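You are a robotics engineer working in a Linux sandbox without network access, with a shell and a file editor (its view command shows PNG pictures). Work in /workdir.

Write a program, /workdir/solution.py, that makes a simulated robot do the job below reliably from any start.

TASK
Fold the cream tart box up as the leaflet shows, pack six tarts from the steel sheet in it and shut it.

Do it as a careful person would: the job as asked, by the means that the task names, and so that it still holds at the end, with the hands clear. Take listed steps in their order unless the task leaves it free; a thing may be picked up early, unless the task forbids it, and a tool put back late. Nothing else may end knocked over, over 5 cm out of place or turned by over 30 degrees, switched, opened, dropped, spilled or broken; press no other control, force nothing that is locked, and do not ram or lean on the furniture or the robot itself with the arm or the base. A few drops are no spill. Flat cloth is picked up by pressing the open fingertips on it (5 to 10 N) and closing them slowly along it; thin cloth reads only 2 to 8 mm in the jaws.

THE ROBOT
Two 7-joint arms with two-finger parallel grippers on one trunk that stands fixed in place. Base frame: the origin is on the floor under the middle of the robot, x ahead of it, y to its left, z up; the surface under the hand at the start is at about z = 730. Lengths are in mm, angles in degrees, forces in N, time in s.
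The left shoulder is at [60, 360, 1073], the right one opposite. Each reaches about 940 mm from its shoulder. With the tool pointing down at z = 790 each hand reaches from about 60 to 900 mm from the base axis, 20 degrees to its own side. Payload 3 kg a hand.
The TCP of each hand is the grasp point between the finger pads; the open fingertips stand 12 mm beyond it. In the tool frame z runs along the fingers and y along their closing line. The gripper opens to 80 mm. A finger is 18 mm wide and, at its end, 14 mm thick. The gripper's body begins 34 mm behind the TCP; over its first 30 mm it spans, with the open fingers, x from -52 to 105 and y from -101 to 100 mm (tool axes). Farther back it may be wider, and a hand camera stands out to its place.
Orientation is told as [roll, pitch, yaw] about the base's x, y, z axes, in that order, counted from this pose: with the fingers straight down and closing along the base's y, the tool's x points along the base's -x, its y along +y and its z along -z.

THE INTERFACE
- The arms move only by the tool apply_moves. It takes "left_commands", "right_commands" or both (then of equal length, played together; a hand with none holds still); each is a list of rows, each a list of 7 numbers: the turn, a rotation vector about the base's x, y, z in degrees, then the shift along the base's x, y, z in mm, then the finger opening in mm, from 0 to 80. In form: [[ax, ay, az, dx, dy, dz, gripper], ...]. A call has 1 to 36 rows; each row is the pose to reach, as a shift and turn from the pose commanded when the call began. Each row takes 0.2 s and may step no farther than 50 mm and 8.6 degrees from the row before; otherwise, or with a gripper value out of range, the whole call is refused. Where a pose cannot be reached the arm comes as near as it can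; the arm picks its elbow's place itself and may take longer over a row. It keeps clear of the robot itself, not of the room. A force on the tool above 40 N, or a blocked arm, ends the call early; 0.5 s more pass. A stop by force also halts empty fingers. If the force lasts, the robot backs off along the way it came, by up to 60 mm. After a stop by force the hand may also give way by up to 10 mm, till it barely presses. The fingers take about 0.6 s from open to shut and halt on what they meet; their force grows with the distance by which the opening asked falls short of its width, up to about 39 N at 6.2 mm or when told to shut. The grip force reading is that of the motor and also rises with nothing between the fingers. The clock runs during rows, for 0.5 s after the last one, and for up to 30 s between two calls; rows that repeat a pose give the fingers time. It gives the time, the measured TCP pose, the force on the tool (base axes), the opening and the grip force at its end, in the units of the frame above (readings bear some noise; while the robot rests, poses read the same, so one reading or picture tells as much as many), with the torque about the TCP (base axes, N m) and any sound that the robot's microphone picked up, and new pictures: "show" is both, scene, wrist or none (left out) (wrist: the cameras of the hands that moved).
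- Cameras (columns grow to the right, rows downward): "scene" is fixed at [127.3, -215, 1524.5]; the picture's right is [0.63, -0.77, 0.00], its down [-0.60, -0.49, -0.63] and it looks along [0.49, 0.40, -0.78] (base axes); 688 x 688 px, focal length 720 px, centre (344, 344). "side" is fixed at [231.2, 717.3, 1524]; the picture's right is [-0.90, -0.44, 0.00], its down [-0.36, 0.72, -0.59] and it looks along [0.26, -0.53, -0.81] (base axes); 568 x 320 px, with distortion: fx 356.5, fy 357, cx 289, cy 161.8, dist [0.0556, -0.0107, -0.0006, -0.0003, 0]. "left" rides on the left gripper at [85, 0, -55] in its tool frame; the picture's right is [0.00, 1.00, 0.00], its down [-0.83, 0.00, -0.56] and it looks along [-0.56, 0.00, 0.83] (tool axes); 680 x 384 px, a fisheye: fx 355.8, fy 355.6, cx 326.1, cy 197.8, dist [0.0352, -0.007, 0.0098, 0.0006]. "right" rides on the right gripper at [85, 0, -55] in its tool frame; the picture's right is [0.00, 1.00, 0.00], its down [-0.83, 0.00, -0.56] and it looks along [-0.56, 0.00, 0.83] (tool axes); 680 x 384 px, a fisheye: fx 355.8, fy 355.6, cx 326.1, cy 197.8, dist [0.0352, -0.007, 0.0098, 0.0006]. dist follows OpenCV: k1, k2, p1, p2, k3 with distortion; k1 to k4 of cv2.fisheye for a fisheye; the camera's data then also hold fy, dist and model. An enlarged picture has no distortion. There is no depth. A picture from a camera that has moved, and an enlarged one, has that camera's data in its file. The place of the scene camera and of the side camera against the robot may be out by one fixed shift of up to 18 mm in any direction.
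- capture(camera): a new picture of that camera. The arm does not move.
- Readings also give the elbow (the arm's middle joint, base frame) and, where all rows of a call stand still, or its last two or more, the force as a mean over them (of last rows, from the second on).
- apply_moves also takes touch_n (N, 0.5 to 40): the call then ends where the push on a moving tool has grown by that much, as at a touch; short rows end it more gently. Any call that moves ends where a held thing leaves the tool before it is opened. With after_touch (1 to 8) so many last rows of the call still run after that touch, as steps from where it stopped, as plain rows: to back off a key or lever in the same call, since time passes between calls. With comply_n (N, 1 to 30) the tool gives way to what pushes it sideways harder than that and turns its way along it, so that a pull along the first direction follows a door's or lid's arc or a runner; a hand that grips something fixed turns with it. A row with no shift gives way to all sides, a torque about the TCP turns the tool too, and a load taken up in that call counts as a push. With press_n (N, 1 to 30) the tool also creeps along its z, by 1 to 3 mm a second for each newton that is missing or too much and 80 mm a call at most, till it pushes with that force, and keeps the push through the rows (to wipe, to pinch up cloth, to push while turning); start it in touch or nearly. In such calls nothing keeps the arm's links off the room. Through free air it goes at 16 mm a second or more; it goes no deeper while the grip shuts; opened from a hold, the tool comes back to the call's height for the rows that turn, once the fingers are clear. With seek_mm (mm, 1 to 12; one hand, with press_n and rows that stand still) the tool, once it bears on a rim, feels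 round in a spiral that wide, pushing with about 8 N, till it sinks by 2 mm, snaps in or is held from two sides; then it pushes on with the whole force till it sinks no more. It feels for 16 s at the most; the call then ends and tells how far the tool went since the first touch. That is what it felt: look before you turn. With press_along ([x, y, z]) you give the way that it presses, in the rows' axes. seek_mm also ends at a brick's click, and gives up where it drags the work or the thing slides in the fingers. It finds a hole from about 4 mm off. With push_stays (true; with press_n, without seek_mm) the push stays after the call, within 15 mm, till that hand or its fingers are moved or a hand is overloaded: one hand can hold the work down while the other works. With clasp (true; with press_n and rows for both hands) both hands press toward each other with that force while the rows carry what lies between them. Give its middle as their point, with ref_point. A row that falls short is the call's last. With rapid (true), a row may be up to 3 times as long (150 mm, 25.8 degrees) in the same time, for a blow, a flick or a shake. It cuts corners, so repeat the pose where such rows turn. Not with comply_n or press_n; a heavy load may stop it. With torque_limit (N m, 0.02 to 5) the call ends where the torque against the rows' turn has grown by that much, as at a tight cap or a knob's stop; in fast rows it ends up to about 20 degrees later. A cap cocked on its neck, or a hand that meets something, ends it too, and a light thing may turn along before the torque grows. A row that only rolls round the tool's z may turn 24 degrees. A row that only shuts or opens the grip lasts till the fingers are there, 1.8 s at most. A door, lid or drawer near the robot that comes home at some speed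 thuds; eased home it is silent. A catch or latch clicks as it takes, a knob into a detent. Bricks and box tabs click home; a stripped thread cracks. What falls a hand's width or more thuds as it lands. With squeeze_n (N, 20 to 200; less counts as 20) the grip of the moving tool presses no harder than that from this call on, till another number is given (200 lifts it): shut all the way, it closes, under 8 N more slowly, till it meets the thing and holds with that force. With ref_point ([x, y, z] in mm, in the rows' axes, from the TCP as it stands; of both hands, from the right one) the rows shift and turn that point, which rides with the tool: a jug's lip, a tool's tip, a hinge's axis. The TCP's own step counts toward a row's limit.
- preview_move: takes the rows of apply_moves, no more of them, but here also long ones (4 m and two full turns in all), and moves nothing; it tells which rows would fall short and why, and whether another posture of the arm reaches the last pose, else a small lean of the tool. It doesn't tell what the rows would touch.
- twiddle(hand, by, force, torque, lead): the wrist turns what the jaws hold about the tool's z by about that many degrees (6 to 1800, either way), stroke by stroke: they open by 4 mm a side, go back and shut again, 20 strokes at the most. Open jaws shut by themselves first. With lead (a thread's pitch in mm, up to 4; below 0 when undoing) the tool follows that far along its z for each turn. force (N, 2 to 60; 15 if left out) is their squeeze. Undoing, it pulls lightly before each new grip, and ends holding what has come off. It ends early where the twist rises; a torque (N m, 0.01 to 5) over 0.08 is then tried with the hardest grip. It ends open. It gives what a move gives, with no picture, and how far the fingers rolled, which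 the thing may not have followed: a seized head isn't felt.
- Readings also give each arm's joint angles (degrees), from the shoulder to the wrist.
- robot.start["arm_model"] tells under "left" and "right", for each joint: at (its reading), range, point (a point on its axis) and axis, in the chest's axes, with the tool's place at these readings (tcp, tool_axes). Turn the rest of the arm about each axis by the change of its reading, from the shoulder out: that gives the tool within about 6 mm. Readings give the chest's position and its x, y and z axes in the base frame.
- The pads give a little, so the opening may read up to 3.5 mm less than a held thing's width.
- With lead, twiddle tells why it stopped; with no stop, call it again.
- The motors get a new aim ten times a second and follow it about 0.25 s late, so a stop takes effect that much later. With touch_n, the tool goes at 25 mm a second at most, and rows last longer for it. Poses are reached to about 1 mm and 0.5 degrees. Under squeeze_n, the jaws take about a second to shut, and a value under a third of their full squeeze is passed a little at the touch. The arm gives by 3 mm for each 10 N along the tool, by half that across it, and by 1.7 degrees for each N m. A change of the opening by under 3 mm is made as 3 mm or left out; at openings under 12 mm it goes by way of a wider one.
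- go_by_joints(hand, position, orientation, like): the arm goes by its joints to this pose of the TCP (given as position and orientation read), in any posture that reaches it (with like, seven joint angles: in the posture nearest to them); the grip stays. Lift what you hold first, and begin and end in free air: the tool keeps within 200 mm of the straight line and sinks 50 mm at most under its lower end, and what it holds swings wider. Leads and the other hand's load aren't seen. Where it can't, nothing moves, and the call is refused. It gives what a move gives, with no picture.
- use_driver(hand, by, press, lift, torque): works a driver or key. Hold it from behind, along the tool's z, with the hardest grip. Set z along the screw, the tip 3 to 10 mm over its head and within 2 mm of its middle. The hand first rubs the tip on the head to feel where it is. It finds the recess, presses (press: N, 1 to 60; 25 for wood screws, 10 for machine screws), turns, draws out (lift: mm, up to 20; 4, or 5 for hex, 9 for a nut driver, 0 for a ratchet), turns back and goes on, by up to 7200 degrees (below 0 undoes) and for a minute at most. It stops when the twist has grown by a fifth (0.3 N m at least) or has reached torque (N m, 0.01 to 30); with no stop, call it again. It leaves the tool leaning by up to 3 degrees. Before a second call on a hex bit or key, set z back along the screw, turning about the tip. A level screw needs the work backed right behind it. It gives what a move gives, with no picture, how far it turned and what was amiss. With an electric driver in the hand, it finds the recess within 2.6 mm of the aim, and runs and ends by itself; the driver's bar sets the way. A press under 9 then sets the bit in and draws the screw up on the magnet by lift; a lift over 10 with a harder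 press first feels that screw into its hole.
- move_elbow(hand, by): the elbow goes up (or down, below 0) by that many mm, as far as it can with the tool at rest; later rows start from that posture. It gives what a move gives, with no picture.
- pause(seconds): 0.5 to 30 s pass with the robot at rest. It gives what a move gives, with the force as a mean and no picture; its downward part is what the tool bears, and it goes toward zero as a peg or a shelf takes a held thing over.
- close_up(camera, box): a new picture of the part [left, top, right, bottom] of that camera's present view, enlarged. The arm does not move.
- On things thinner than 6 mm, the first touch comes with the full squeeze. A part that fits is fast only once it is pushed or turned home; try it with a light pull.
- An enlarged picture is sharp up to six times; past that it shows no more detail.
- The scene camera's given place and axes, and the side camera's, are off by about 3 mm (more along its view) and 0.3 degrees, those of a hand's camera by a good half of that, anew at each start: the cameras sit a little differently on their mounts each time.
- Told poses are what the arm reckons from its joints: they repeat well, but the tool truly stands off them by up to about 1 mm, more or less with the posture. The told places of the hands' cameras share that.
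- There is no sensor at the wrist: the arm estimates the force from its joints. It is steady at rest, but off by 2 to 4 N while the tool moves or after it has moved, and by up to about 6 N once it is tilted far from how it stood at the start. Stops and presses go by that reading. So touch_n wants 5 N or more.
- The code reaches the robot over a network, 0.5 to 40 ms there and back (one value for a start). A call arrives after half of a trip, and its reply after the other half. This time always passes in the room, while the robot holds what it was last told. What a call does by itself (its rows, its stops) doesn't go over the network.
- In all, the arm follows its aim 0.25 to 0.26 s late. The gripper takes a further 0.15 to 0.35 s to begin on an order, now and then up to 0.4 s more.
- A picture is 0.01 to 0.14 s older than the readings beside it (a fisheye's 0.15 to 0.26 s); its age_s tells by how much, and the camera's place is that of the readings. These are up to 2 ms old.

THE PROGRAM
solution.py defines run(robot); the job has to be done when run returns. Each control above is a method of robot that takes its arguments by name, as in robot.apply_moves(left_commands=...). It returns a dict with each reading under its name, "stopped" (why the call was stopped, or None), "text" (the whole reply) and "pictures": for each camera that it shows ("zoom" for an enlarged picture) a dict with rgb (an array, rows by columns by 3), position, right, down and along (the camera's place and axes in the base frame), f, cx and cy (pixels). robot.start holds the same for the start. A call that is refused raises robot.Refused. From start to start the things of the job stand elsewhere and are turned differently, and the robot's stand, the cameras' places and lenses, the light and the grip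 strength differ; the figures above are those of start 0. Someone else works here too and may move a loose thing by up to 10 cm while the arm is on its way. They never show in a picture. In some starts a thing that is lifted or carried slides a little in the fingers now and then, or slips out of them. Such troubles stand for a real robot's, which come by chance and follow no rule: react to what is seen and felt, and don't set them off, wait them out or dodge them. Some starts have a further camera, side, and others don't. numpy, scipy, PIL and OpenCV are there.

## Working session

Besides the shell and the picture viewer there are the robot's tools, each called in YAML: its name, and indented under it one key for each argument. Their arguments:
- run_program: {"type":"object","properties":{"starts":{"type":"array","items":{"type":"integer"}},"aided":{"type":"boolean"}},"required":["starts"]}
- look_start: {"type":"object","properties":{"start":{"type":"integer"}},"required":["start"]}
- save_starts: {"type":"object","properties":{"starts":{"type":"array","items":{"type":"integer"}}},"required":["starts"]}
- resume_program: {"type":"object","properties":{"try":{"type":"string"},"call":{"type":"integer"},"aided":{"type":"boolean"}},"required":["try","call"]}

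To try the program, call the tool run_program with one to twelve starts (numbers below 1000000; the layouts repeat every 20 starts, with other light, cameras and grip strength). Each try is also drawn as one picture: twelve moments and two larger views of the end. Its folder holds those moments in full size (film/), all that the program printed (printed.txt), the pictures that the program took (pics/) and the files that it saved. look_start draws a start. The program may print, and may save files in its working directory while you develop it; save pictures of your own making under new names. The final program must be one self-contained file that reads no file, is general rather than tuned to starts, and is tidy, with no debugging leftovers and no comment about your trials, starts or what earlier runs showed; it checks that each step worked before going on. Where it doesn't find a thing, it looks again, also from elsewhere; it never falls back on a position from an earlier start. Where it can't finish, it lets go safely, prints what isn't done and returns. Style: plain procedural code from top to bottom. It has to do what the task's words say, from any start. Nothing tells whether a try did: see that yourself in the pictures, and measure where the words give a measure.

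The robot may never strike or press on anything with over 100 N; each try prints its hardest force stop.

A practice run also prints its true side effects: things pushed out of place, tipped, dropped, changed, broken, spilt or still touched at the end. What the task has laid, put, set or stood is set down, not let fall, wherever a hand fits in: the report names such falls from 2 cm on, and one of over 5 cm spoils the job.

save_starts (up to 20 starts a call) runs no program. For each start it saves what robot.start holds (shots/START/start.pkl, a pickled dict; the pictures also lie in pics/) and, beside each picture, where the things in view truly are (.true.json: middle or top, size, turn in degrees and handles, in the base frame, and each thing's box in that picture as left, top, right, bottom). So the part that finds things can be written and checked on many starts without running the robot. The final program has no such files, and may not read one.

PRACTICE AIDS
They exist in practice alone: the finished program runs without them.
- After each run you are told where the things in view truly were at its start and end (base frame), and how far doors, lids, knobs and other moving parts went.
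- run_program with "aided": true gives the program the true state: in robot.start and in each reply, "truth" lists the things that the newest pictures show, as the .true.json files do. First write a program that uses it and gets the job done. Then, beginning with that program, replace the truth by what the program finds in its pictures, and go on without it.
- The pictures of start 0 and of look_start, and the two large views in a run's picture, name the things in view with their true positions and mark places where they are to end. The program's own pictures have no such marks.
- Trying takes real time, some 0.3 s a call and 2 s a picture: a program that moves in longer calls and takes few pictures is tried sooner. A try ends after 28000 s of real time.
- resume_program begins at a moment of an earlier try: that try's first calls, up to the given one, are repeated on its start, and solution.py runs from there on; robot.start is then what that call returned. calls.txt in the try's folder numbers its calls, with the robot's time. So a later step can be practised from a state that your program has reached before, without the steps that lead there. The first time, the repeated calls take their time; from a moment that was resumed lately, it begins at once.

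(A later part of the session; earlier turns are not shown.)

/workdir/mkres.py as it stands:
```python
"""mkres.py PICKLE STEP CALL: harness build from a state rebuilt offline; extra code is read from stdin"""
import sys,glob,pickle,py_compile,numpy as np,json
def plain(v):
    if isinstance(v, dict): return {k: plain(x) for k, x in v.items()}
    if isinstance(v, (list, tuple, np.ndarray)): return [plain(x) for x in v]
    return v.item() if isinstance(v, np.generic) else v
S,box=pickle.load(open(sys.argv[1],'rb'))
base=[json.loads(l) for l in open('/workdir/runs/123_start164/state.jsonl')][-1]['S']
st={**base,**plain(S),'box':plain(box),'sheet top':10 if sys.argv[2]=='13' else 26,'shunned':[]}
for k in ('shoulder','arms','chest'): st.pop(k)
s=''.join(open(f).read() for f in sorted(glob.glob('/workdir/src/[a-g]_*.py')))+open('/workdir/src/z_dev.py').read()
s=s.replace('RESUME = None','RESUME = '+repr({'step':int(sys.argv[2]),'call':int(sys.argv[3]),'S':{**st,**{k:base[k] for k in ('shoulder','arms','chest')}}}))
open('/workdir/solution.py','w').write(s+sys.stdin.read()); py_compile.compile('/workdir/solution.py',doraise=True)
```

```bash
cd /workdir && cat src/f_pack.py
```

```text
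# ---------------------------------------------------------------- packing

TART_SPOTS = [(-47, 27, -45), (0, 27, 45), (47, 27, 45), (-47, -22, 45), (0, -22, 45), (47, -22, 45)]
TART_GRIP = 40


def over_spot(spot, z, opening=TART_GRIP):
    return at((spot[0], spot[1], z), rot(Z, spot[2]) @ leaning(-Y), opening)


def pack_stances():
    return [{'right': over_spot(spot, 7)} for spot in TART_SPOTS[::2] + TART_SPOTS[-1:]]


def in_box(tart):
    x, y, _ = to_box([*tart, TABLE])
    return abs(x) < 90 and abs(y) < 76


def look_at_tarts():
    """The tarts in the box and those outside it, looked for from further places while some are missing."""
    locate()
    views, (x, y), box = S['views'], S['sheet'][0], S['box']
    for pose in (above(x, y - 70, 250, 90), above(box['x'], box['y'], 220, 90), above(x - 30, y, 280, 0), above(x, y - 170, 280, 90)):
        lift_to({'left': parked('left'), 'right': pose})
        views.append(snap('right'))
        tarts = gather_tarts(views)
        if len(tarts) >= 6:
            break
    return [tart for tart in tarts if in_box(tart)], [tart for tart in tarts if not in_box(tart)]


def finger_outline(pose):
    tcp, axes, opening = pose
    corners = [(across, side * (opening / 2 + out), 0) for across in (-9, 0, 9) for side in (-1, 1) for out in (0, 14)]
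    return tcp + corners @ axes.T


def tart_distance(points, tarts):
    """How far points in the base frame keep from the rims of the tarts."""
    return min((np.linalg.norm(points[..., :2] - tart, axis=-1).min() for tart in tarts), default=999) - 21


def free_spot(inside):
    """A spot in the box, near a planned one if possible, where the tart and the fingers clear the walls and the tarts inside."""
    spots = lattice((-59, -36, -45), (59, 48, 45), (1, 1, 15)).reshape(-1, 3)
    fingers = placed(finger_outline(over_spot((0, 0, 0), 7, 45)), spots)[..., :2]
    room = ((83, 65) - abs(fingers - (0, 2))).min((1, 2))
    for tart in inside:
        room = np.min([room, np.linalg.norm(spots[:, :2] - tart, axis=1) - 42, np.linalg.norm(fingers - tart, axis=2).min(1) - 21], 0)
    astray = np.min([0.05 * np.linalg.norm(spots - spot, axis=1) + 0.3 * order for order, spot in enumerate(TART_SPOTS)], 0)
    best = np.argmax(np.minimum(room, 1.5) + 3 * np.minimum(room, 0) - astray)
    if room[best] < -2.5:
        raise Unfinished('there is no room for another tart')
    return spots[best]


def next_pick(tarts, wanted):
    """A tart near the box, and a turn of the hand near the wanted one that clears the leaflet, the box and the rest."""
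    def worth(choice):
        tart, yaw = choice
        tcp, axes, _ = pose = above(*tart, 9, yaw, 50)
        x, y, _ = to_box(finger_outline(pose)).T
        room = min(leaflet_distance(tcp + HAND_BODY @ axes.T).min() / 2, np.maximum(abs(x) - 98, -83 - y).min() / 2,
                   tart_distance(finger_outline(pose), [other for other in tarts if other is not tart]))
        return min(room, 8) - 0.02 * abs(yaw - wanted) + 0.07 * tart[1]

    return max(((tart, yaw) for tart in tarts for yaw in np.arange(-15, 166, 7.5)), key=worth)


def with_tart(poses, mm, **options):
    move('right', [opened(pose, S['aim']['right'][2]) for pose in poses], mm=mm, soft=4, **options)


def shows_pastry(view, points):
    return sample(view['warmth'], project(camera(view), points), 0) > 1.6


def tart_is_held():
    """Whether the hand's camera sees pastry where the top of a held tart would be."""
    tcp, axes = measured('right')
    return shows_pastry(snap('right'), tcp + lattice((0, -14, 0), (14, 14, 0), (1, 1, 1))[:, :, 0] @ axes.T).mean() > 0.85


def check_tart():
    if not tart_is_held():
        raise Trouble('the tart has slipped')


def fingers_have_room(view, pose):
    """Whether no other tart lies under the open fingers. Beyond the mat colour does not tell: the wood there looks like pastry."""
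    tcp, axes, _ = pose
    under = lattice((-11, 26, -1.5), (11, 42, -1.5), (1, 1, 1)).reshape(-1, 3)
    under = tcp + np.vstack([under, under * (1, -1, 1)]) @ axes.T
    others = [tart for tart in find_tarts(view) if np.linalg.norm(tart - tcp[:2]) > 20]
    return (np.mean(shows_pastry(view, under[None]) & (under[:, 1] > S['mat end'] + 20)) < 0.01
            and tart_distance(finger_outline(pose), others) > -1)


def close_lightly(width):
    """Close the fingers to about a width.

    They move by whole millimetres, and squeeze on by themselves if a thing halts them half a millimetre short of the
    opening asked. So that opening is chosen a little wider than where they will stand.
    """
    gap = S['reply']['right_finger_gap']
    move('right', [S['aim']['right']], squeeze_n=200)
    move('right', [opened(S['aim']['right'], gap - np.ceil(gap - width - 0.2) + 0.35)], soft=4)
    pause(1)


def pick_tart(tart, yaw, grip):
    """Look at a tart from close by and take it so lightly that it keeps no dent. Gives the pose where it stood."""
    for _ in range(4):
        go({'right': above(*tart, 45, yaw, 50)}, 70)
        view = snap('right')
        nearest = min(find_tarts(view), key=lambda other: np.linalg.norm(other - tart), default=None)
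        if nearest is None or in_box(nearest):
            raise Trouble('the tart is not where it was seen')
        off, tart = np.linalg.norm(nearest - tart), nearest
        if off < 7:
            break
    else:
        raise Trouble('the tart keeps moving')
    home = above(*tart, 9, yaw, 50)
    if not fingers_have_room(view, home):
        raise Trouble('another tart lies in the way of the fingers')
    move('right', [raised(home, 24), home], mm=8)
    close_lightly(grip)
    return home


def set_down(pose):
    with_tart([raised(pose, 5), pose], 6)
    move('right', [opened(pose, 45)] * 2)
    move('right', [opened(raised(pose, 68), 45)], mm=15)


def pack_tart(tarts, spot, grip):
    """Carry a tart low over the table and the front wall into the box, or put it back if the box has moved."""
    over = world(over_spot(spot, 58))
    home = pick_tart(*next_pick(tarts, yaw_of('right', over)), grip)
    x, y, _ = to_box(home[0])
    ahead = world(at((np.clip(x, -60, 60), -125, 58), over_spot(spot, 7)[1], TART_GRIP))
    try:
        if y < -125:
            with_tart([raised(home, 28)], 6)
            with_tart([raised(ahead, -21), ahead], 20)
        else:
            with_tart([raised(home, 49)], 6)
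        confirm_place()
        check_tart()
        with_tart([over], 15)
        confirm_place()
        for depth in (28, 40):
            check_tart()
            with_tart([raised(over, -depth)], 5, touch_n=8)
    except Trouble:
        aim = S['aim']['right']
        with_tart([raised(aim, over[0][2] - aim[0][2])], 10)
        if tart_is_held():
            with_tart([raised(home, 49)], 15)
            set_down(home)
        raise
    set_down(raised(over, -51))


# ---------------------------------------------------------------- shutting

def under_lid(angle, overlap):
    """The fingers behind the lid's far end while it swings up, with the back wall lagging behind it."""
    wall, slope = np.interp(angle, [44, 98, 130], [33, 70, 90]), max(angle, 75)
    y = 76.5 + 45 * cos(wall) + 143 * cos(angle) + CARD / 2 * sin(angle) - overlap * cos(slope)
    z = 45 * sin(wall) + 143 * sin(angle) + CARD / 2 * (1 - cos(angle)) - overlap * sin(slope)
    return at((0, y, z), leaning(Y, 15), 60, TIP_FRONT)


def on_lid(ajar, lever, deeper=0, wall=90, lean=25):
    """The fingertips on top of the lid, at a distance from its crease, while it is ajar by an angle."""
    over = CARD / 2 + 9 * abs(sin(lean - ajar))
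    y = 78.7 + 45 * cos(wall) - lever * cos(ajar) + over * sin(ajar)
    z = 1.4 + 45 * sin(wall) + lever * sin(ajar) + over * cos(ajar)
    return at((0, y, z - deeper), leaning(Y, lean), 60)


def lid_way():
    """Poses that swing the lid over the box.

    A lid whose crease is bent already is pushed near that crease, so that its wings do not come down on the ears.
    """
    wall, fold = S['box'].get('back wall', 0), S['box'].get('lid', 0)
    if fold > 35:
        wall, fold = min(wall, 55), min(fold, 55)
        way = [on_lid(180 - a - fold, 14, 0, a, np.interp(a, [55, 90], [40, 25])) for a in np.linspace(wall, 90, 10)]
        return [(way[0][0] + 30 * Y, *way[0][1:])] + way + [on_lid(38, lever) for lever in range(20, 51, 6)]
    return ([under_lid(angle, np.interp(angle, [70, 100], [14, 20])) for angle in np.r_[28:101:4, 105:126:5]]
            + [on_lid(a, np.interp(a, [38, 52], [50, 112]), lean=np.interp(a, [38, 52], [25, 15])) for a in range(52, 37, -1)])


def on_front(y, z):
    return at((0, y, z), leaning(-Y, 35), 60)


def by_tuck(y, z, lean=20):
    return at((0, y, z), leaning(-Y, lean), 60, TIP_FRONT)


def shut_stances():
    return ([{'left': under_lid(angle, 14), 'right': on_front(-78, 43)} for angle in (28, 80, 125)]
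            + [{'left': on_lid(38, 50), 'right': by_tuck(-105, 100)}, {'left': on_lid(12, 50), 'right': by_tuck(-58, 59)},
               {'left': on_lid(0, 50), 'right': at((0, -170, 110), leaning(-Y), 60)}])


def guide_tuck():
    """Bend the tuck in and lower the lid till the tuck is well behind the front wall; push on where it lands on that wall."""
    work('right', [on_front(-90, 54), by_tuck(-105, 72, 25), by_tuck(-105, 100)], mm=8)
    work('left', [on_lid(ajar, 50) for ajar in range(36, 21, -2)])
    work('right', [by_tuck(-55 - 27 * cos(angle), 100 - 27 * sin(angle)) for angle in range(0, 91, 6)], mm=8)
    angles = range(21, 6, -1)
    ys, zs = (np.interp(angles, [7, 12, 21], way) for way in ((-60, -58, -55), (56.5, 59, 72)))
    move_both({'left': [world(on_lid(ajar, 50, 1)) for ajar in angles], 'right': [world(by_tuck(y, z)) for y, z in zip(ys, zs)]})
    for y in (-56, -52, -48, -44):
        if tip_height('left') > 60:
            work('right', [by_tuck(y, 56.5)] * 2, mm=2)
    work('right', [by_tuck(-80, 58)], mm=4)
    work('right', [at((0, -170, 110), leaning(-Y), 60)], mm=20)


def shut_lid():
    """Swing the lid over, guide its tuck in behind the front wall and press it home."""
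    way = lid_way()
    hover({'left': raised(way[0], 130), 'right': on_front(-78, 75)}, 220, shut_stances())
    work('right', [on_front(-78, 56)], mm=10)
    work('right', [on_front(-78, 43)], mm=1.5)
    work('left', way[:1], mm=25)
    work('left', way[1:], mm=15)
    guide_tuck()
    if tip_height('left') < 60:
        work('left', [on_lid(ajar, 50, 3) for ajar in (6, 4, 2, 0)] + [on_lid(0, 50, 4)])
    if tip_height('left') > 52.5:
        raise Trouble('the tuck has not gone in')
    pause(10)
    work('left', [on_lid(0, 50, -10)], mm=2)
    work('left', [on_lid(0, 50, -100)], mm=20)
```

```bash
cd /workdir && cat src/a_motion.py
```

```text
"""Fold the cream tart box as the leaflet shows, pack six tarts in it and shut it.

The hand cameras track a hinged model of the box by its outline against the blue mat. Each crease
is over-bent and held, because card springs back, while the other hand pins the box down.

Box frame: the origin is on the table under the middle of the base, y points to the lid, z up.
A hand pose is (TCP, tool axes as columns, finger opening). Lengths are in mm, angles in degrees.
"""
import re
from contextlib import suppress

import cv2
import numpy as np
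from scipy.optimize import least_squares
from scipy.sparse import csr_matrix
from scipy.sparse.csgraph import dijkstra
from scipy.spatial.transform import Rotation

X, Y, Z = np.eye(3)
HANDS = ('left', 'right')
OTHER = {'left': 'right', 'right': 'left'}
SIDE = {'left': 1, 'right': -1}
TOOL_DOWN = np.diag([-1.0, 1.0, -1.0])
TABLE = 730.0
CARD = 2.9
TIP = (0, 0, 12)
TIP_FRONT = (-9, 0, 12)
TIP_BACK = (9, 0, 12)
WRIST = (0, 0, -207)

# All that is known so far: the robot, its last reply, the hands' aims, the box, the cameras' mounts and the surroundings.
S = {}


class Trouble(Exception):
    """A step did not go as planned and may be tried again."""


class OutOfReach(Trouble):
    """An arm cannot follow its rows."""


class Unfinished(Exception):
    """The job cannot be finished."""


# ---------------------------------------------------------------- geometry

def unit(v):
    return np.asarray(v, float) / np.linalg.norm(v)


def rot(axis, degrees):
    return cv2.Rodrigues(unit(axis) * np.radians(degrees))[0]


def sin(degrees):
    return np.sin(np.radians(degrees))


def cos(degrees):
    return np.cos(np.radians(degrees))


def wrapped(degrees):
    return (degrees + 180) % 360 - 180


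def leaning(camera_side, lean=0):
    """Tool axes with the fingers down, the camera on the given side and the hand leaning to it."""
    side = unit(camera_side)
    z = -side * sin(lean) - Z * cos(lean)
    x = side * cos(lean) - Z * sin(lean)
    return np.stack([x, np.cross(z, x), z], 1)


def to_world(points, box=None):
    box = box or S['box']
    return np.asarray(points, float) @ rot(Z, box['yaw']).T + [box['x'], box['y'], TABLE]


def to_box(points, box=None):
    box = box or S['box']
    return (np.asarray(points, float) - [box['x'], box['y'], TABLE]) @ rot(Z, box['yaw'])


def at(place, axes, opening, point=TIP):
    """The hand pose that puts a point of the tool on a place."""
    return np.asarray(place, float) - axes @ np.asarray(point, float), axes, opening


def raised(pose, by):
    return pose[0] + Z * by, pose[1], pose[2]


def opened(pose, opening):
    return pose[0], pose[1], opening


def world(pose, box=None):
    """A hand pose of the box frame in the base frame."""
    box = box or S['box']
    return to_world(pose[0], box), rot(Z, box['yaw']) @ pose[1], pose[2]


def above(x, y, height, yaw, opening=80):
    """A pose in the base frame with the fingers down and their tips at a height over the table."""
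    return np.array([x, y, TABLE + height + TIP[2]]), rot(Z, yaw) @ TOOL_DOWN, opening


# ---------------------------------------------------------------- moving the arms

def reading(hand, name):
    return np.array(S['reply'][hand + '_' + name], float)


def measured(hand):
    turn = Rotation.from_euler('xyz', reading(hand, 'orientation'), degrees=True).as_matrix()
    return reading(hand, 'position'), turn @ TOOL_DOWN


def tip_height(hand):
    position, axes = measured(hand)
    return (position + axes @ TIP)[2] - TABLE


def box_force(hand):
    return reading(hand, 'contact_force') @ rot(Z, S['box']['yaw'])


def sync(*hands):
    """Count further rows from where the hands are measured to be."""
    for hand in hands:
        S['aim'][hand] = measured(hand) + (S['aim'][hand][2],)


def rows_through(ways, mm, degrees):
    """Rows in small steps through each hand's poses, with the hands passing their poses together."""
    rows = {hand: [S['aim'][hand]] for hand in ways}
    for index in range(max(len(poses) for poses in ways.values())):
        legs = {hand: (rows[hand][-1], poses[min(index, len(poses) - 1)]) for hand, poses in ways.items()}
        turns = {hand: Rotation.from_matrix(b[1] @ a[1].T).as_rotvec() for hand, (a, b) in legs.items()}
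        steps = max(max(np.linalg.norm(b[0] - a[0]) / mm, np.degrees(np.linalg.norm(turns[hand])) / degrees)
                    for hand, (a, b) in legs.items())
        count = max(1, int(np.ceil(steps - 1e-6)))
        for hand, (a, b) in legs.items():
            rows[hand] += [(a[0] + (b[0] - a[0]) * t, Rotation.from_rotvec(turns[hand] * t).as_matrix() @ a[1],
                            a[2] + (b[2] - a[2]) * t) for t in np.arange(1, count + 1) / count]
    return {hand: poses[1:] for hand, poses in rows.items()}


def as_rows(hand, poses):
    origin, axes, _ = S['aim'][hand]
    return [np.r_[Rotation.from_matrix(a @ axes.T).as_rotvec(degrees=True), p - origin, np.clip(g, 0, 80)].tolist()
            for p, a, g in poses]


def move_both(ways, mm=40, degrees=8, soft=0, **options):
    """Move each given hand through its poses. Raises Trouble where the robot stops or falls short.

    The robot may stop for a lost thing where card or pastry only gives in the grip, or for a jolt at the hand that
    holds still. As many such stops as soft tells are passed over.
    """
    rows = rows_through(ways, mm, degrees)
    for first in range(0, max(len(poses) for poses in rows.values()), 36):
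        commands = {hand + '_commands': as_rows(hand, poses[first:first + 36]) for hand, poses in rows.items()}
        S['aim'].update({hand: poses[first:first + 36][-1] for hand, poses in rows.items()})
        reply = S['reply'] = S['robot'].apply_moves(**commands, **options)
        S['clicks'] += sum(line.count('click') for line in reply['text'].splitlines() if line.startswith('heard'))
        stop = re.search(r'row (\d+)(?: \((\w+) hand)?', reply['stopped'] or '')
        if stop and soft and ('left the tool' in reply['stopped'] or stop[2] in set(HANDS) - set(ways)):
            rest = {hand: rows.get(hand, [])[first + int(stop[1]) - 1:] or [S['aim'][hand]] for hand in HANDS}
            sync(*HANDS)
            return move_both(rest, mm, degrees, soft - 1, **options)
        if reply['stopped']:
            sync(*HANDS)
            raise (OutOfReach if 'blocked' in reply['stopped'] else Trouble)(reply['stopped'])
        if 'out of reach' in reply['text'] or any(np.linalg.norm(measured(h)[0] - S['aim'][h][0]) > 20 for h in rows):
            sync(*rows)
            raise OutOfReach('a hand fell short of its aim')


def check_reach(stances):
    """Ask the robot, without moving, whether the arms can go through stances of the box frame."""
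    commands = {hand + '_commands': as_rows(hand, [world(stance[hand]) for stance in stances]) for hand in stances[0]}
    if 'would fall short' in S['robot'].preview_move(**commands)['text']:
        raise OutOfReach('the arms have too little room here')


def move(hand, poses, **options):
    move_both({hand: poses}, **options)


def work(hand, poses, **options):
    """Move a hand through poses of the box frame."""
    move(hand, [world(pose) for pose in poses], **options)


def pause(seconds):
    S['reply'] = S['robot'].pause(seconds=seconds)


def bearing_of(hand, position):
    x, y, _ = position - S['shoulder'][hand]
    return np.degrees(np.arctan2(y, x))


def yaw_of(hand, pose):
    """The hand's turn about the vertical, counted within the range of its wrist."""
    middle = bearing_of(hand, pose[0]) - 45 * SIDE[hand]
    return middle + wrapped(np.degrees(np.arctan2(-pose[1][1, 0], -pose[1][0, 0])) - middle)


def arm_at(hand, joints):
    """The TCP, the tool axes and the elbow at these joint angles."""
    model = S['arms'][hand]
    points = np.array(list(model['point']) + [model['tcp']], float)
    axes = np.array(model['axis'], float)
    tool = np.array(model['tool_axes'], float).T
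    for i in range(7):
        turn = rot(axes[i], joints[i] - model['at'][i])
        points[i + 1:] = (points[i + 1:] - points[i]) @ turn.T + points[i]
        axes[i + 1:] = axes[i + 1:] @ turn.T
        tool = turn @ tool
    return points[7] + S['chest'], tool, points[3] + S['chest']


def set_posture(hand, tilt=0):
    """High over the table, give the arm a plain posture with its elbow up, or tilted outward by an angle."""
    position, axes, _ = S['aim'][hand]
    wanted = arm_shape(hand, position[None], axes[None], tilt)[0][0]
    if np.linalg.norm(reading(hand, 'elbow') - wanted) < 20 and abs(reading(hand, 'joint angles')[2]) < 25:
        return
    low, high = np.array(S['arms'][hand]['range'], float).T
    bearing = bearing_of(hand, position)
    guess = [-SIDE[hand] * bearing, 25, 0, 120, 0, 40, SIDE[hand] * (yaw_of(hand, S['aim'][hand]) - bearing)]

    def misfit(joints):
        tcp, tool, elbow = arm_at(hand, joints)
        return np.r_[3 * (tcp - position), 900 * Rotation.from_matrix(tool @ axes.T).as_rotvec(),
                     0.2 * (elbow - wanted), 0.03 * joints[2]]

    joints = least_squares(misfit, np.clip(guess, low + 1, high - 1), bounds=(low, high), xtol=1e-4).x
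    orientation = Rotation.from_matrix(axes @ TOOL_DOWN).as_euler('xyz', degrees=True)
    try:
        S['reply'] = S['robot'].go_by_joints(hand=hand, position=position.tolist(),
                                             orientation=orientation.tolist(), like=joints.tolist())
    except S['robot'].Refused:
        return
    sync(hand)


def route(hand, goal, height):
    """Up to a height, across with the wrist turning inside its range, and down to the goal. At no height, straight there."""
    if not height:
        return [goal] * 3
    start = S['aim'][hand]
    up, down = (raised(pose, max(0, TABLE + height + TIP[2] - pose[0][2])) for pose in (start, goal))
    first, last = yaw_of(hand, start), yaw_of(hand, goal)
    across = [(up[0] + (down[0] - up[0]) * t, rot(Z, first + (last - first) * t) @ TOOL_DOWN, goal[2]) for t in (1 / 3, 2 / 3)]
    return [up, *across, down, goal, goal, goal]


def go(goals, height=90):
    """Bring hands to their goals through free air, with the fingertips at least this high on the way."""
    move_both({hand: route(hand, goal, height) for hand, goal in goals.items()})
    sync(*goals)
```

```bash
cd /workdir && cat src/e_fold.py
```

```text
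# ---------------------------------------------------------------- folding

def press_down(hand, pin, newtons=24):
    """Pin the card to the table."""
    work(hand, [raised(pin, 3)], mm=15)
    S['pinning'] = hand
    idle = reading(hand, 'contact_force')[2]
    depth = 0.29 * newtons
    work(hand, [raised(pin, -depth)], mm=2.1)
    force = max(reading(hand, 'contact_force')[2] - idle, 1)
    work(hand, [raised(pin, -depth * np.clip(newtons / force, 1, 2))], mm=2.1)
    S['pinned at'] = measured(hand)[0]


def ease_pin(hand):
    """Take about 10 N off the pinning hand."""
    move(hand, [raised(S['aim'][hand], 3)], mm=2)


def follow_pin(hand):
    """Allow for the card having slid as far as the pinning hand has given way."""
    (dx, dy, _), S['pinned at'] = measured(hand)[0] - S['pinned at'], measured(hand)[0]
    S['box'] = {**S['box'], 'x': S['box']['x'] + dx, 'y': S['box']['y'] + dy}


def lift_off(hand, pin):
    """Take the pinning hand off the card and raise both hands clear of it."""
    work(hand, [raised(pin, 4)], mm=4)
    S['pinning'] = None
    let_go()


def skim_height(hand, pose, gap):
    """Feel for the table under a pose of height 0. Gives the aim at which the fingertips clear it by a gap."""
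    work(hand, [raised(pose, 2.5)], mm=15)
    work(hand, [raised(pose, -2.2)], mm=0.7)
    z = tip_height(hand) + gap
    work(hand, [raised(pose, z)] * 3)
    return 2 * z - tip_height(hand)


def push_edge(hand, pose, out):
    """From a pose at an edge, push on it with about 17 N. Gives how far the aim then lies beyond the edge."""
    idle = box_force(hand) @ out
    for depth in (7, 9, 11, 13):
        work(hand, [(pose[0] - out * depth, *pose[1:])], mm=2.2)
        if box_force(hand) @ out - idle > 15:
            break
    return depth


def flap(name, hand, crease, out, length, opening, top, hold, pin):
    """A flap that one hand bends to an angle and holds there for some seconds, while the other pins the card."""
    return {'name': name, 'hand': hand, 'crease': np.array([*crease, 0.0]), 'out': out, 'length': length,
            'opening': opening, 'top': top, 'hold': hold, 'pin': pin}


def pin_at(x, y, camera_side, lean=0):
    return at((x, y, CARD), leaning(camera_side, lean), 80, (9 * np.sign(lean), 0, TIP[2]))


SIDES = [flap('left side', 'left', (91.5, 25), X, 45, 60, 153, 20, pin_at(-62, -40, -X, 18)),
         flap('right side', 'right', (-91.5, -25), -X, 45, 60, 153, 20, pin_at(62, 40, X))]
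WINGS = [flap('left wing', 'left', (86.6, 205), X, 37, 36, 155, 12, pin_at(-58, 205, -X, 18)),
         flap('right wing', 'right', (-86.6, 205), -X, 37, 36, 155, 12, pin_at(64, 230, X, 18))]
TUCK = flap('tuck', 'left', (0, 264.5), Y, 36.5, 60, 116, 12, pin_at(0, 133, -Y, 20))
BACK = flap('back wall', 'left', (0, 76.5), Y, 188, 60, 90, 8, on_side('right', 12, 0, -25))


def by_flap(part, distance, z, lean=0):
    """The inner edges of the fingertips at a distance out from a flap's crease and at a height."""
    return at(part['crease'] + part['out'] * distance + Z * z, leaning(part['out'], lean), part['opening'], TIP_FRONT)


def under_flap(part, angle, overlap=9):
    """The fingers behind the edge of a flap that stands at an angle."""
    lean = min(15, 178 - angle)
    slope, length = max(angle, 90 - lean), part['length']
    if angle < 90:
        overlap = min(overlap, (length * sin(angle) - 2 - 18 * sin(lean)) / sin(slope))
    return by_flap(part, length * cos(angle) + CARD / 2 * sin(angle) - overlap * cos(slope),
                   length * sin(angle) + CARD / 2 * (1 - cos(angle)) - overlap * sin(slope), lean)


def pinned(hand, pin, poses):
    """The stances of a fold: a hand at each of its poses while the other is on the card, and lifted before and after."""
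    return ([{hand: poses[0], OTHER[hand]: raised(pin, 75)}] + [{hand: pose, OTHER[hand]: pin} for pose in poses]
            + [{hand: poses[-1], OTHER[hand]: raised(pin, 85)}])


def flap_stances(part):
    edge = part['length'] + 5
    return pinned(part['hand'], part['pin'], [by_flap(part, edge, 75), by_flap(part, edge, 0), by_flap(part, edge, 7, 15),
                                              under_flap(part, part['top']), by_flap(part, 26, 85)])


def fold_flap(part):
    """Push on the flap's edge and lift it by friction, get under it, bend it well over and hold it."""
    hand, pinning, length = part['hand'], OTHER[part['hand']], part['length']
    hover({hand: by_flap(part, length + 5, 75), pinning: raised(part['pin'], 72)}, ahead=flap_stances(part))
    press_down(pinning, part['pin'])
    z = skim_height(hand, by_flap(part, length + 5, 0), 0.7)
    depth = push_edge(hand, by_flap(part, length, z), part['out'])
    work(hand, [by_flap(part, length * cos(angle) - depth, z + length * sin(angle), min(15, 2.3 * angle))
                for angle in np.r_[1, 2.5, 4, 6, 8, 11:56:4, 55, 55, 55, 55, 55]])
    work(hand, [by_flap(part, length * cos(angle) + out, length * sin(angle), 15) for angle, out in ((48, -5), (42, 2), (30, 8))]
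         + [by_flap(part, length + 7, 7, 15)], mm=5)
    follow_pin(pinning)
    ease_pin(pinning)
    work(hand, [by_flap(part, length - 3, 6.5, 15)], mm=3)
    work(hand, [under_flap(part, angle) for angle in np.r_[24:61:4, np.linspace(67, part['top'], 13)]])
    pause(part['hold'])
    work(hand, [under_flap(part, angle) for angle in np.linspace(part['top'] - 10, 70, 8)]
         + [by_flap(part, 22, 45, 8), by_flap(part, 26, 75)])
    lift_off(pinning, part['pin'])


def ear(side, end, hand, pin):
    return {'name': f'{side} {end} ear', 'hand': hand, 'x': SIDE[side], 'y': 1 if end == 'back' else -1, 'pin': pin}


EARS = [ear('right', 'back', 'right', pin_at(25, 240, Y, 20)), ear('left', 'back', 'left', pin_at(-64, -107, -X)),
        ear('right', 'front', 'right', pin_at(64, 170, X)), ear('left', 'front', 'right', pin_at(64, 170, X))]


# An ear's angle, and how far in from the side and out from the ear's crease the fingertips then are.
EAR_WAY = np.array([(-60, -60, 45), (-25, -25, 45), (-10, -20.4, 59), (6, -5, 59.4), (25, 9, 55), (48, 22, 46), (62, 27, 39),
                    (74, 31.5, 32.7), (86, 33.5, 26), (105, 32.5, 17.8), (120, 29, 11.5), (135, 23.5, 6.1), (143, 20.5, 3.7)]).T
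EAR_SPLAY = -13


def behind_ear(part, angle, z=14):
    """The nearly shut fingers behind an ear that is turned in by an angle."""
    inward, outward = (np.interp(angle, EAR_WAY[0], way) for way in EAR_WAY[1:])
    axes = leaning(-X, -part['x'] * np.interp(angle, [50, 90], [20, 0]))
    return at((part['x'] * (91.5 - inward), part['y'] * (73.5 + outward), z), axes, 4)


def ear_stances(part):
    turning = [behind_ear(part, angle) for angle in (-15, 10, 50, 90, 138)]
    return pinned(part['hand'], part['pin'], [behind_ear(part, EAR_SPLAY - 20, 80), *turning, behind_ear(part, 62, 85)])


def fold_ear(part):
    """Come down outside an ear, however far it is splayed and its side leans out, and sweep it well round."""
    hand, pinning, box = part['hand'], OTHER[part['hand']], S['box']
    outside = min(box[part['name']], EAR_SPLAY) - 20 - 0.8 * max(0, 87 - box[PANELS[part['name']][0]])
    hover({hand: behind_ear(part, outside, 80), pinning: raised(part['pin'], 72)}, ahead=ear_stances(part))
    press_down(pinning, part['pin'], 16)
    work(hand, [behind_ear(part, outside)], mm=15)
    work(hand, [behind_ear(part, angle) for angle in np.r_[-25, -10:138:10, 138]], mm=15)
    pause(8)
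    work(hand, [behind_ear(part, angle) for angle in np.r_[125:62:-15, 62]] + [behind_ear(part, 62, 75)])
    lift_off(pinning, part['pin'])


FRONT_PIN = pin_at(25, 106, Y, 20)
FRONT_CREASE, FRONT_EDGE = -76.5, -170.2


def by_front(x, y, z, lean=0, opening=38):
    """The outer face of the finger that is nearer to the box, at its tip."""
    return at((x, y, z), rot(X, lean) @ leaning(-X), opening, (0, opening / 2 + 14, TIP[2]))


def front_stances():
    return pinned('right', FRONT_PIN, [by_front(-18, FRONT_EDGE - 14, 80, 0, 14), by_front(-18, FRONT_EDGE - 8, 0, 0, 14),
                                       by_front(-68, FRONT_EDGE - 14, 5.5), rolling(90, 20), rolling(90, 55),
                                       propping(-81, 34, 30, 38), by_front(-68, -38, 10), pinching(-74, 62, 80)])


def lift_front_edge():
    z = skim_height('right', by_front(-18, FRONT_EDGE - 4, 0, 0, 14), 0.6)
    radius = FRONT_CREASE - FRONT_EDGE - push_edge('right', by_front(-18, FRONT_EDGE, z, 0, 14), -Y)
    work('right', [by_front(-18, FRONT_CREASE - np.sqrt(radius ** 2 - h ** 2), z + h, min(10, 1.8 * h), 14)
                   for h in (0.7, 2, 3.5, 5.5, 8, 11, 14, 18, 22, 26, 30, 35, 40, 45, 50)])
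    work('right', [by_front(-18, FRONT_CREASE - np.sqrt(93.8 ** 2 - h ** 2), h - 9, 10, 14) for h in (45, 35, 25)]
         + [by_front(-18, FRONT_EDGE - 8, 6, 10, 14)], mm=8)


def rolling(wall, curl):
    """The fingertip near the inner wall's end, with the front wall at an angle and the rest curled in by another."""
    return by_front(-68, FRONT_CREASE - 45.2 * cos(wall) - 40 * cos(wall + curl) - CARD / 2 * sin(wall + curl),
                    1.5 + 45.2 * sin(wall) + 40 * sin(wall + curl) - CARD / 2 * cos(wall + curl), 10)


def propping(y, z, lean, opening):
    """The inner edge of the rear fingertip, while the other finger reaches over the front wall."""
    return at((-68, y, z), rot(X, lean) @ leaning(-X), opening, (0, -opening / 2, TIP[2]))


def propping_way():
    """Poses that turn a well curled inner wall down. It is too slack to take the front wall along, so the rear finger props that up."""
    down = ((34, 26, 38), (35, 22, 35), (36, 18, 35), (36, 14, 32), (37, 10, 32), (33, 8.5, 32), (29, 7, 32), (25, 5.5, 32),
            (21, 4, 32), (17, 2.5, 28), (13, 1, 28), (10, 0, 28))
    return ([propping(-215, 60, 10, 38)] * 3 + [propping(y, 34, 30, 38) for y in np.linspace(-150, -81, 15)]
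            + [propping(-81, *step) for step in down])


def rolling_way(curl):
    """Poses that raise the front wall and turn the inner wall down, from as far as it is curled already."""
    if curl > 35:
        return propping_way()
    outside = by_front(-68, FRONT_EDGE - 14, 5.5)
    if curl < 15:
        up = [by_front(-68, FRONT_CREASE - 96.5 * cos(a) - CARD / 2 * sin(a) + 1.5, max(5.5, 96.5 * sin(a) - 9.5),
                       np.interp(a, [10, 30], [0, 10])) for a in np.r_[6:51:4, 55:91:5]]
    else:
        up = [rolling(a, curl) for a in np.linspace(10, 90, 17)]
    down = [by_front(-68, -38.5, z, np.interp(z, [15, 37], [0, 10])) for z in (53, 49, 45, 41, 37, 33, 29, 25, 20, 15, 10)]
    return [opened(outside, 14), outside, outside] + up + [rolling(90, a) for a in np.arange(7.5, 76, 7.5) if a > curl] + down


def pinching(y, z, opening):
    return at((-68, y, z), leaning(-X), opening)


def lock_front():
    """Pinch the double wall shut and stroke its tabs down into the slots."""
    work('right', [pinching(-65.5, 10, 25)] * 4, soft=2, squeeze_n=200)
    for z in (10, 12, 14, 16, 18, 18):
        gap = S['reply']['right_finger_gap']
        if gap > 14:
            work('right', [pinching(-79.8 + gap / 2, z, gap - 7)] * 4, soft=2)
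    work('right', [pinching(-73.5, 16, 0)] * 4, soft=2)
    work('right', [pinching(-73.5, 15, 7.5)] * 3, soft=2)
    work('right', [pinching(-73.5, 3.5, 7.5)], mm=1.5, soft=2)
    work('right', [pinching(-74, 6, 30)] * 3, soft=2)


def leave_front():
    """Give the front wall room to spring back, so that it cannot cling to the rising fingers."""
    work('left', [raised(FRONT_PIN, -4)], mm=2)
    pose, height = S['aim']['right'], tip_height('right')
    if height < 50 and to_box(pose[0])[1] > -90:
        pose = opened(pose, 80)
    move('right', [pose] * 4 + [raised(pose, max(0, 62 - height))], mm=15, soft=2)
    work('right', [by_front(-68, -125, 85, 0, pose[2])], mm=15)


def roll_front():
    """Raise the front wall, roll the inner wall over the ears and lock it."""
    box = S['box']
    hover({'right': by_front(-18, FRONT_EDGE - 14, 80, 0, 14), 'left': raised(FRONT_PIN, 75)}, ahead=front_stances())
    press_down('left', FRONT_PIN)
    try:
        if box.get('front wall', 0) < 20:
            lift_front_edge()
        ease_pin('left')
        work('right', rolling_way(box.get('wall top', 0) + box.get('inner wall', 0)), mm=15, soft=2)
        lock_front()
    finally:
        leave_front()
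    lift_off('left', FRONT_PIN)


def on_rim(z):
    return at((0, -70, z), leaning(-Y), 80)


def press_front():
    """Press the rolled wall down over both its tabs."""
    hover({'right': on_rim(80)})
    work('right', [on_rim(53)], mm=15)
    work('right', [on_rim(39)] * 3, mm=1.5)
    work('right', [on_rim(53)], mm=4)
    work('right', [on_rim(90)], mm=20)


def back_stances():
    return pinned('left', BACK['pin'], [by_flap(BACK, 215, 75), by_flap(BACK, 215, 0), by_flap(BACK, 203, 12, 15),
                                        under_flap(BACK, 90, 15), by_flap(BACK, 205, 215, 15)])


def raise_back():
    """Lift the lid at its far end and swing it up with the back wall, while the other hand holds a side."""
    hover({'left': by_flap(BACK, 215, 75), 'right': on_side('right', 80, y=-25)}, ahead=back_stances())
    pinch_side('right', -25)
    work('right', [BACK['pin']], mm=1.5)
    z = skim_height('left', by_flap(BACK, 215, 0), 1.2)
    work('left', [by_flap(BACK, 194, z)], mm=6)
    work('left', [by_flap(BACK, 185.4, z)], mm=2.2)
    work('left', [by_flap(BACK, 185.4 * cos(angle), z + 185.4 * sin(angle), min(15, 2 * angle))
                  for angle in np.r_[0.4, 1, 2, 3, 4, 6, 8, 10:41:3]])
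    work('left', [by_flap(BACK, 185.4 * cos(angle), z + 185.4 * sin(angle), 15) for angle in (35, 30, 25, 20, 15, 10, 6)]
         + [by_flap(BACK, 203, 12, 15)])
    work('left', [under_flap(BACK, angle, 15) for angle in np.r_[8:65:4, 66:91:4]])
    pause(BACK['hold'])
    work('left', [under_flap(BACK, angle, 15) for angle in range(84, 35, -6)] + [by_flap(BACK, 205, 95, 15), by_flap(BACK, 205, 215, 15)])
    release_side('right', -25)
```

```bash
cd /workdir && python3 mkres.py /tmp/s1004.pkl 13 615 < tr_lid3.txt && cat src/z_dev.py | head -110; ls runs | tail -5
```

```text
# ---- development harness
import json, time, traceback
np.set_printoptions(precision=1, suppress=True, linewidth=200)
RESUME = None
LAST = 99
D = {'T': {}, 'n': 0, 'tarts': [], 'fmax': 0}
TN = {'lid flap': 'tuck'}
def log(*a):
    with open('log.txt', 'a') as f: print('%4d %5.0f' % (D['n'], S['reply'].get('time', 0)), *a, file=f)
def note(r):
    ts = r.get('truth') or []
    for t in ts:
        n = t['name'].replace('cream tart box ', '')
        n = n.replace('left', 'R').replace('right', 'left').replace('R', 'right').replace('lid wing', 'wing'); n = TN.get(n, n)
        D['T'][n] = t
    if any(t['name'] == 'tart' for t in ts): D['tarts'] = [t['centre'] for t in ts if t['name'] == 'tart']
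class Spy:
    def __init__(s, r): s.r = r; s.start = r.start; s.Refused = r.Refused
    def __getattr__(s, k):
        def f(**kw):
            r = getattr(s.r, k)(**kw); D['n'] += 1; note(r)
            if k == 'preview_move' and 'fall short' in r['text']: log('   !! preview', r['text'][:260].replace('\n', ' '))
            if k == 'apply_moves':
                ls = [l[:150] for l in r['text'].split('\n') if 'short by' in l or 'sound' in l or 'heard' in l]
                if ls or r['stopped']: log('   !!', (r['stopped'] or '')[:150], ls)
                with open('moves.txt', 'a') as o:
                    print(D['n'], '%.1f' % r['time'], [x.name for x in traceback.extract_stack() if x.name not in ('f', 'w', 'move_both', 'move', 'work')][-1], end=' ', file=o)
                    if 'box' in S:
                        keep = S['reply']; S['reply'] = r
                        for h in HANDS:
                            p, A = measured(h); print(h[0].upper() + ('*' if h + '_commands' in kw else ''), to_box(p + A @ TIP), 'F', box_force(h), 'g%.1f/%.1f' % (r[h + '_finger_gap'], r[h + '_finger_force']), 'tl %.0f ey %.0f' % (tilt_of(h), r[h + '_elbow'][1]), end=' | ', file=o)
                        S['reply'] = keep
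                    print(file=o)
            return r
        return f
def tilt_of(h):
    m = S['arms'][h]; q = reading(h, 'joint angles'); P = np.array(m['point'], float); A = np.array(m['axis'], float)
    for i in range(6):
        R = rot(A[i], q[i] - m['at'][i]); P[i + 1:] = (P[i + 1:] - P[i]) @ R.T + P[i]; A[i + 1:] = A[i + 1:] @ R.T
    l = unit(P[5] - P[0]); lev = unit(np.cross(Z, l)); e = P[3] - P[0]
    return np.degrees(np.arctan2(e @ lev, e @ np.cross(l, lev))) * SIDE[h]
def short(n): return ''.join(w[0] for w in n.split()) if ' ' in n else n
def boxstr(b): return '(%.1f %.1f %.1f) ' % (b['x'], b['y'], b['yaw']) + ' '.join('%s=%.0f' % (short(k), v) for k, v in b.items() if k not in PLACE and abs(v) > 0.5)
def truthstr():
    t = D['T'].get('cream tart box')
    if not t: return ''
    return 'TRUE (%d %d %d t%d) ' % (*t['centre'][:2], t['yaw'], t['tilt']) + ' '.join('%s=%.0f' % (short(k), v['now']) for k, v in D['T'].items() if abs(v.get('now', 0)) > 0.5)
def wrap(name, before=None, after=None):
    g = globals()[name]
    def w(*a, **k):
        if before: before(*a, **k)
        r = g(*a, **k)
        if after: after(r, *a, **k)
        return r
    w.__name__ = name; globals()[name] = w
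wrap('fit', after=lambda r, *a, **k: D.update(fit=r))
wrap('contradiction', after=lambda r, views, box: log('     fit', boxstr({k: box[k] for k in PLACE}), 'n %d spread %.2f contra %.2f' % (D['fit'][1], D['fit'][2], r)))
wrap('locate', after=lambda r, *a, **k: log('  located', 'moved %.1f' % r, boxstr(S['box']), '|', truthstr()))
wrap('survey', after=lambda r: log('  survey', boxstr(S['box']), truthstr(), 'edge', S['edge'], 'wall', S['wall'], 'leaflet', np.array(S['leaflet']), np.array(S['sheet'][0]), np.array(S['sheet'][1]), S['mount']))
wrap('confirm_place', after=lambda r, *a, **k: log('     fit hover %.1f' % distance_moved(D['fit'][0], S['box'])))
wrap('slide', before=lambda g: log('  slide to', g))
wrap('carry', before=lambda g, h: log('  carry to', g))
wrap('make_room', after=lambda r, st, la, y: log('  room', tilted_margins(st, [box_place()])[:, 0].round(), '%.0f' % step_margin(st, y, [box_place()])[0]))
wrap('push_edge', after=lambda r, h, p, o: log('  pushed', r, box_force(h).round()))
wrap('look_at_tarts', after=lambda r: log('  tarts in', [to_box([*t, 730])[:2].round().tolist() for t in r[0]], 'out', [t.round().tolist() for t in r[1]], 'TRUE', D['tarts']))
_print = print
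def print(*a, **k):
    if 'file' not in k: log('PRINT', *[str(x)[:200] for x in a])
    _print(*a, **k)
_steps = steps
def plain(v):
    if isinstance(v, dict): return {k: plain(x) for k, x in v.items()}
    if isinstance(v, (list, tuple, np.ndarray)): return [plain(x) for x in v]
    return v.item() if isinstance(v, np.generic) else v
def steps():
    def noted(i, title, action):
        def f(*a):
            log('STEP', i, title)
            with open('state.jsonl', 'a') as o: _print(json.dumps({'step': i, 'call': D['n'], 'S': plain({k: v for k, v in S.items() if k not in ('robot', 'reply', 'aim', 'views')})}), file=o)
            if i <= LAST: action(*a)
        return f
    return [(st[0], noted(i, st[0], st[1]), *st[2:]) for i, st in enumerate(_steps()) if not ((RESUME and i < RESUME['step']) or i > LAST + 1)]
_begin = begin
def begin(robot):
    robot = Spy(robot); note(robot.start)
    if not RESUME: return _begin(robot)
    S['clicks'] = 0; S['pinning'] = None; S['at work'] = False; S.update(RESUME['S']); D['n'] = RESUME['call']; S.update(robot=robot, reply=robot.start, chest=np.array(S['chest']))
    for k in ('mount', 'shoulder'): S[k] = {h: np.array(v) for h, v in S[k].items()}
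    S['aim'] = {h: measured(h) + (min(80, robot.start[h + '_finger_gap']),) for h in HANDS}
_work = work
def tracing(names, least=6, cam='right', every=1, when=lambda: True, skip=0):
    global work
    def work(hand, poses, **k):
        if len(poses) < least or not when(): return _work(hand, poses, **k)
        if skip: _work(hand, poses[:skip], **k)
        for i in range(skip, len(poses), every):
            _work(hand, poses[i:i + every], **k)
            for c in cam.split(): S['robot'].capture(camera=c)
            p, A = measured(hand)
            log(' tr', hand[0], to_box(p + A @ TIP), 'F', box_force(hand).round(), ' '.join('%s=%.0f' % (short(n), D['T'][n]['now']) for n in names if n in D['T']))
wrap('free_spot', after=lambda r, i: log('  spot', np.array(r)))
wrap('tart_is_held', after=lambda r: log('     fit held', r) if r else log('  NOT HELD', D['tarts']))
127_start1010
127_start1011
128_start1004
129_start1004
130_start1004
```

resume_program:
  try: "127_start1004"
  call: 615
  aided: true

```text
start 1004: the program ran to its end; ended at 1120 s after 43 calls; force stops 0; side effects: none; picture: runs/131_start1004/film.png
truly, at the start (base frame, mm): cream tart box middle [412.0, 183.0, 731.0], turned 9.0 degrees; tart middle [608.0, -202.0, 744.0], turned -103.0 degrees; cream tart box inside top [412.0, 185.0, 733.0], turned 9.0 degrees; tart middle [482.0, -97.0, 744.0], turned 22.0 degrees; tart middle [554.0, -113.0, 744.0], turned -28.0 degrees; tart middle [625.0, -130.0, 744.0], turned -78.0 degrees; tart middle [466.0, -169.0, 744.0], turned -3.0 degrees; tart middle [537.0, -185.0, 744.0], turned -53.0 degrees; leaflet middle [738.0, 290.0, 863.0], turned -89.0 degrees; cream tart box right back ear middle [510.0, 298.0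, 731.0], turned to 0.0 degrees (shut 90.0, open 0.0); cream tart box right side middle [525.0, 200.0, 731.0], turned to 0.0 degrees (shut 90.0, open 0.0); basket middle [505.0, -375.0, 748.0], turned -90.0 degrees; cream tart box right lid wing middle [486.0, 393.0, 731.0], turned to 0.0 degrees (shut 90.0, open 0.0); cream tart box right front ear middle [540.0, 99.0, 731.0], turned to -0.0 degrees (shut 90.0, open 0.0); cream tart box back wall middle [398.0, 281.0, 731.0], turned to -0.0 degrees (shut 90.0, open 0.0); steel sheet middle [545.0, -149.0, 734.0], turned 77.0 degrees
truly, at the end (base frame, mm): cream tart box middle [498.0, 192.0, 731.0], turned 15.0 degrees; cream tart box inside top [498.0, 194.0, 733.0], turned 15.0 degrees; cream tart box wall top middle [517.0, 121.0, 777.0], turned to 86.6 degrees (shut 90.0, open 0.0); cream tart box lid middle [497.0, 199.0, 776.0], turned to 92.9 degrees (shut 90.0, open 0.0); cream tart box lid flap middle [515.0, 129.0, 758.0], turned to 86.6 degrees (shut 90.0, open 0.0); cream tart box inner wall middle [516.0, 125.0, 755.0], turned to 92.4 degrees (shut 90.0, open 0.0); cream tart box front wall middle [518.0, 118.0, 754.0], turned to 89.4 degrees (shut 90.0, open 0.0); cream tart box left lid wing middle [414.0, 174.0, 759.0], turned to 91.2 degrees (shut 90.0, open 0.0); cream tart box left side middle [410.0, 169.0, 754.0], turned to 89.9 degrees (shut 90.0, open 0.0); cream tart box right lid wing middle [581.0, 218.0, 759.0], turned to 91.8 degrees (shut 90.0, open 0.0); cream tart box back wall middle [479.0, 267.0, 754.0], turned to 87.2 degrees (shut 90.0, open 0.0); cream tart box right side middle [587.0, 216.0, 754.0], turned to 89.4 degrees (shut 90.0, open 0.0); leaflet middle [738.0, 290.0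, 863.0], turned -89.0 degrees; steel sheet middle [545.0, -149.0, 734.0], turned 77.0 degrees
truly, parts that move: cream tart box right back ear turns from 90 (shut) to 0 (open) degrees: 0 at the start, 0 to 90 on the way, 90 at the end; cream tart box right side turns from 90 (shut) to 0 (open) degrees: 0 at the start, 0 to 89.4 on the way, 89.4 at the end; cream tart box right lid wing turns from 90 (shut) to 0 (open) degrees: 0 at the start, 0 to 91.8 on the way, 91.8 at the end; cream tart box right front ear turns from 90 (shut) to 0 (open) degrees: -0 at the start, -0 to -0 on the way, -0 at the end; cream tart box back wall turns from 90 (shut) to 0 (open) degrees: -0 at the start, -0 to 90.6 on the way, 87.2 at the end; cream tart box lid flap turns from 90 (shut) to 0 (open) degrees: 67.6 at the start, 67.2 to 117 on the way, 86.6 at the end; cream tart box left lid wing turns from 90 (shut) to 0 (open) degrees: 91.3 at the start, 91.2 to 91.3 on the way, 91.2 at the end; cream tart box lid turns from 90 (shut) to 0 (open) degrees: 4.1 at the start, 4.1 to 92.9 on the way, 92.9 at the end
The box is folded, packed and shut.
```

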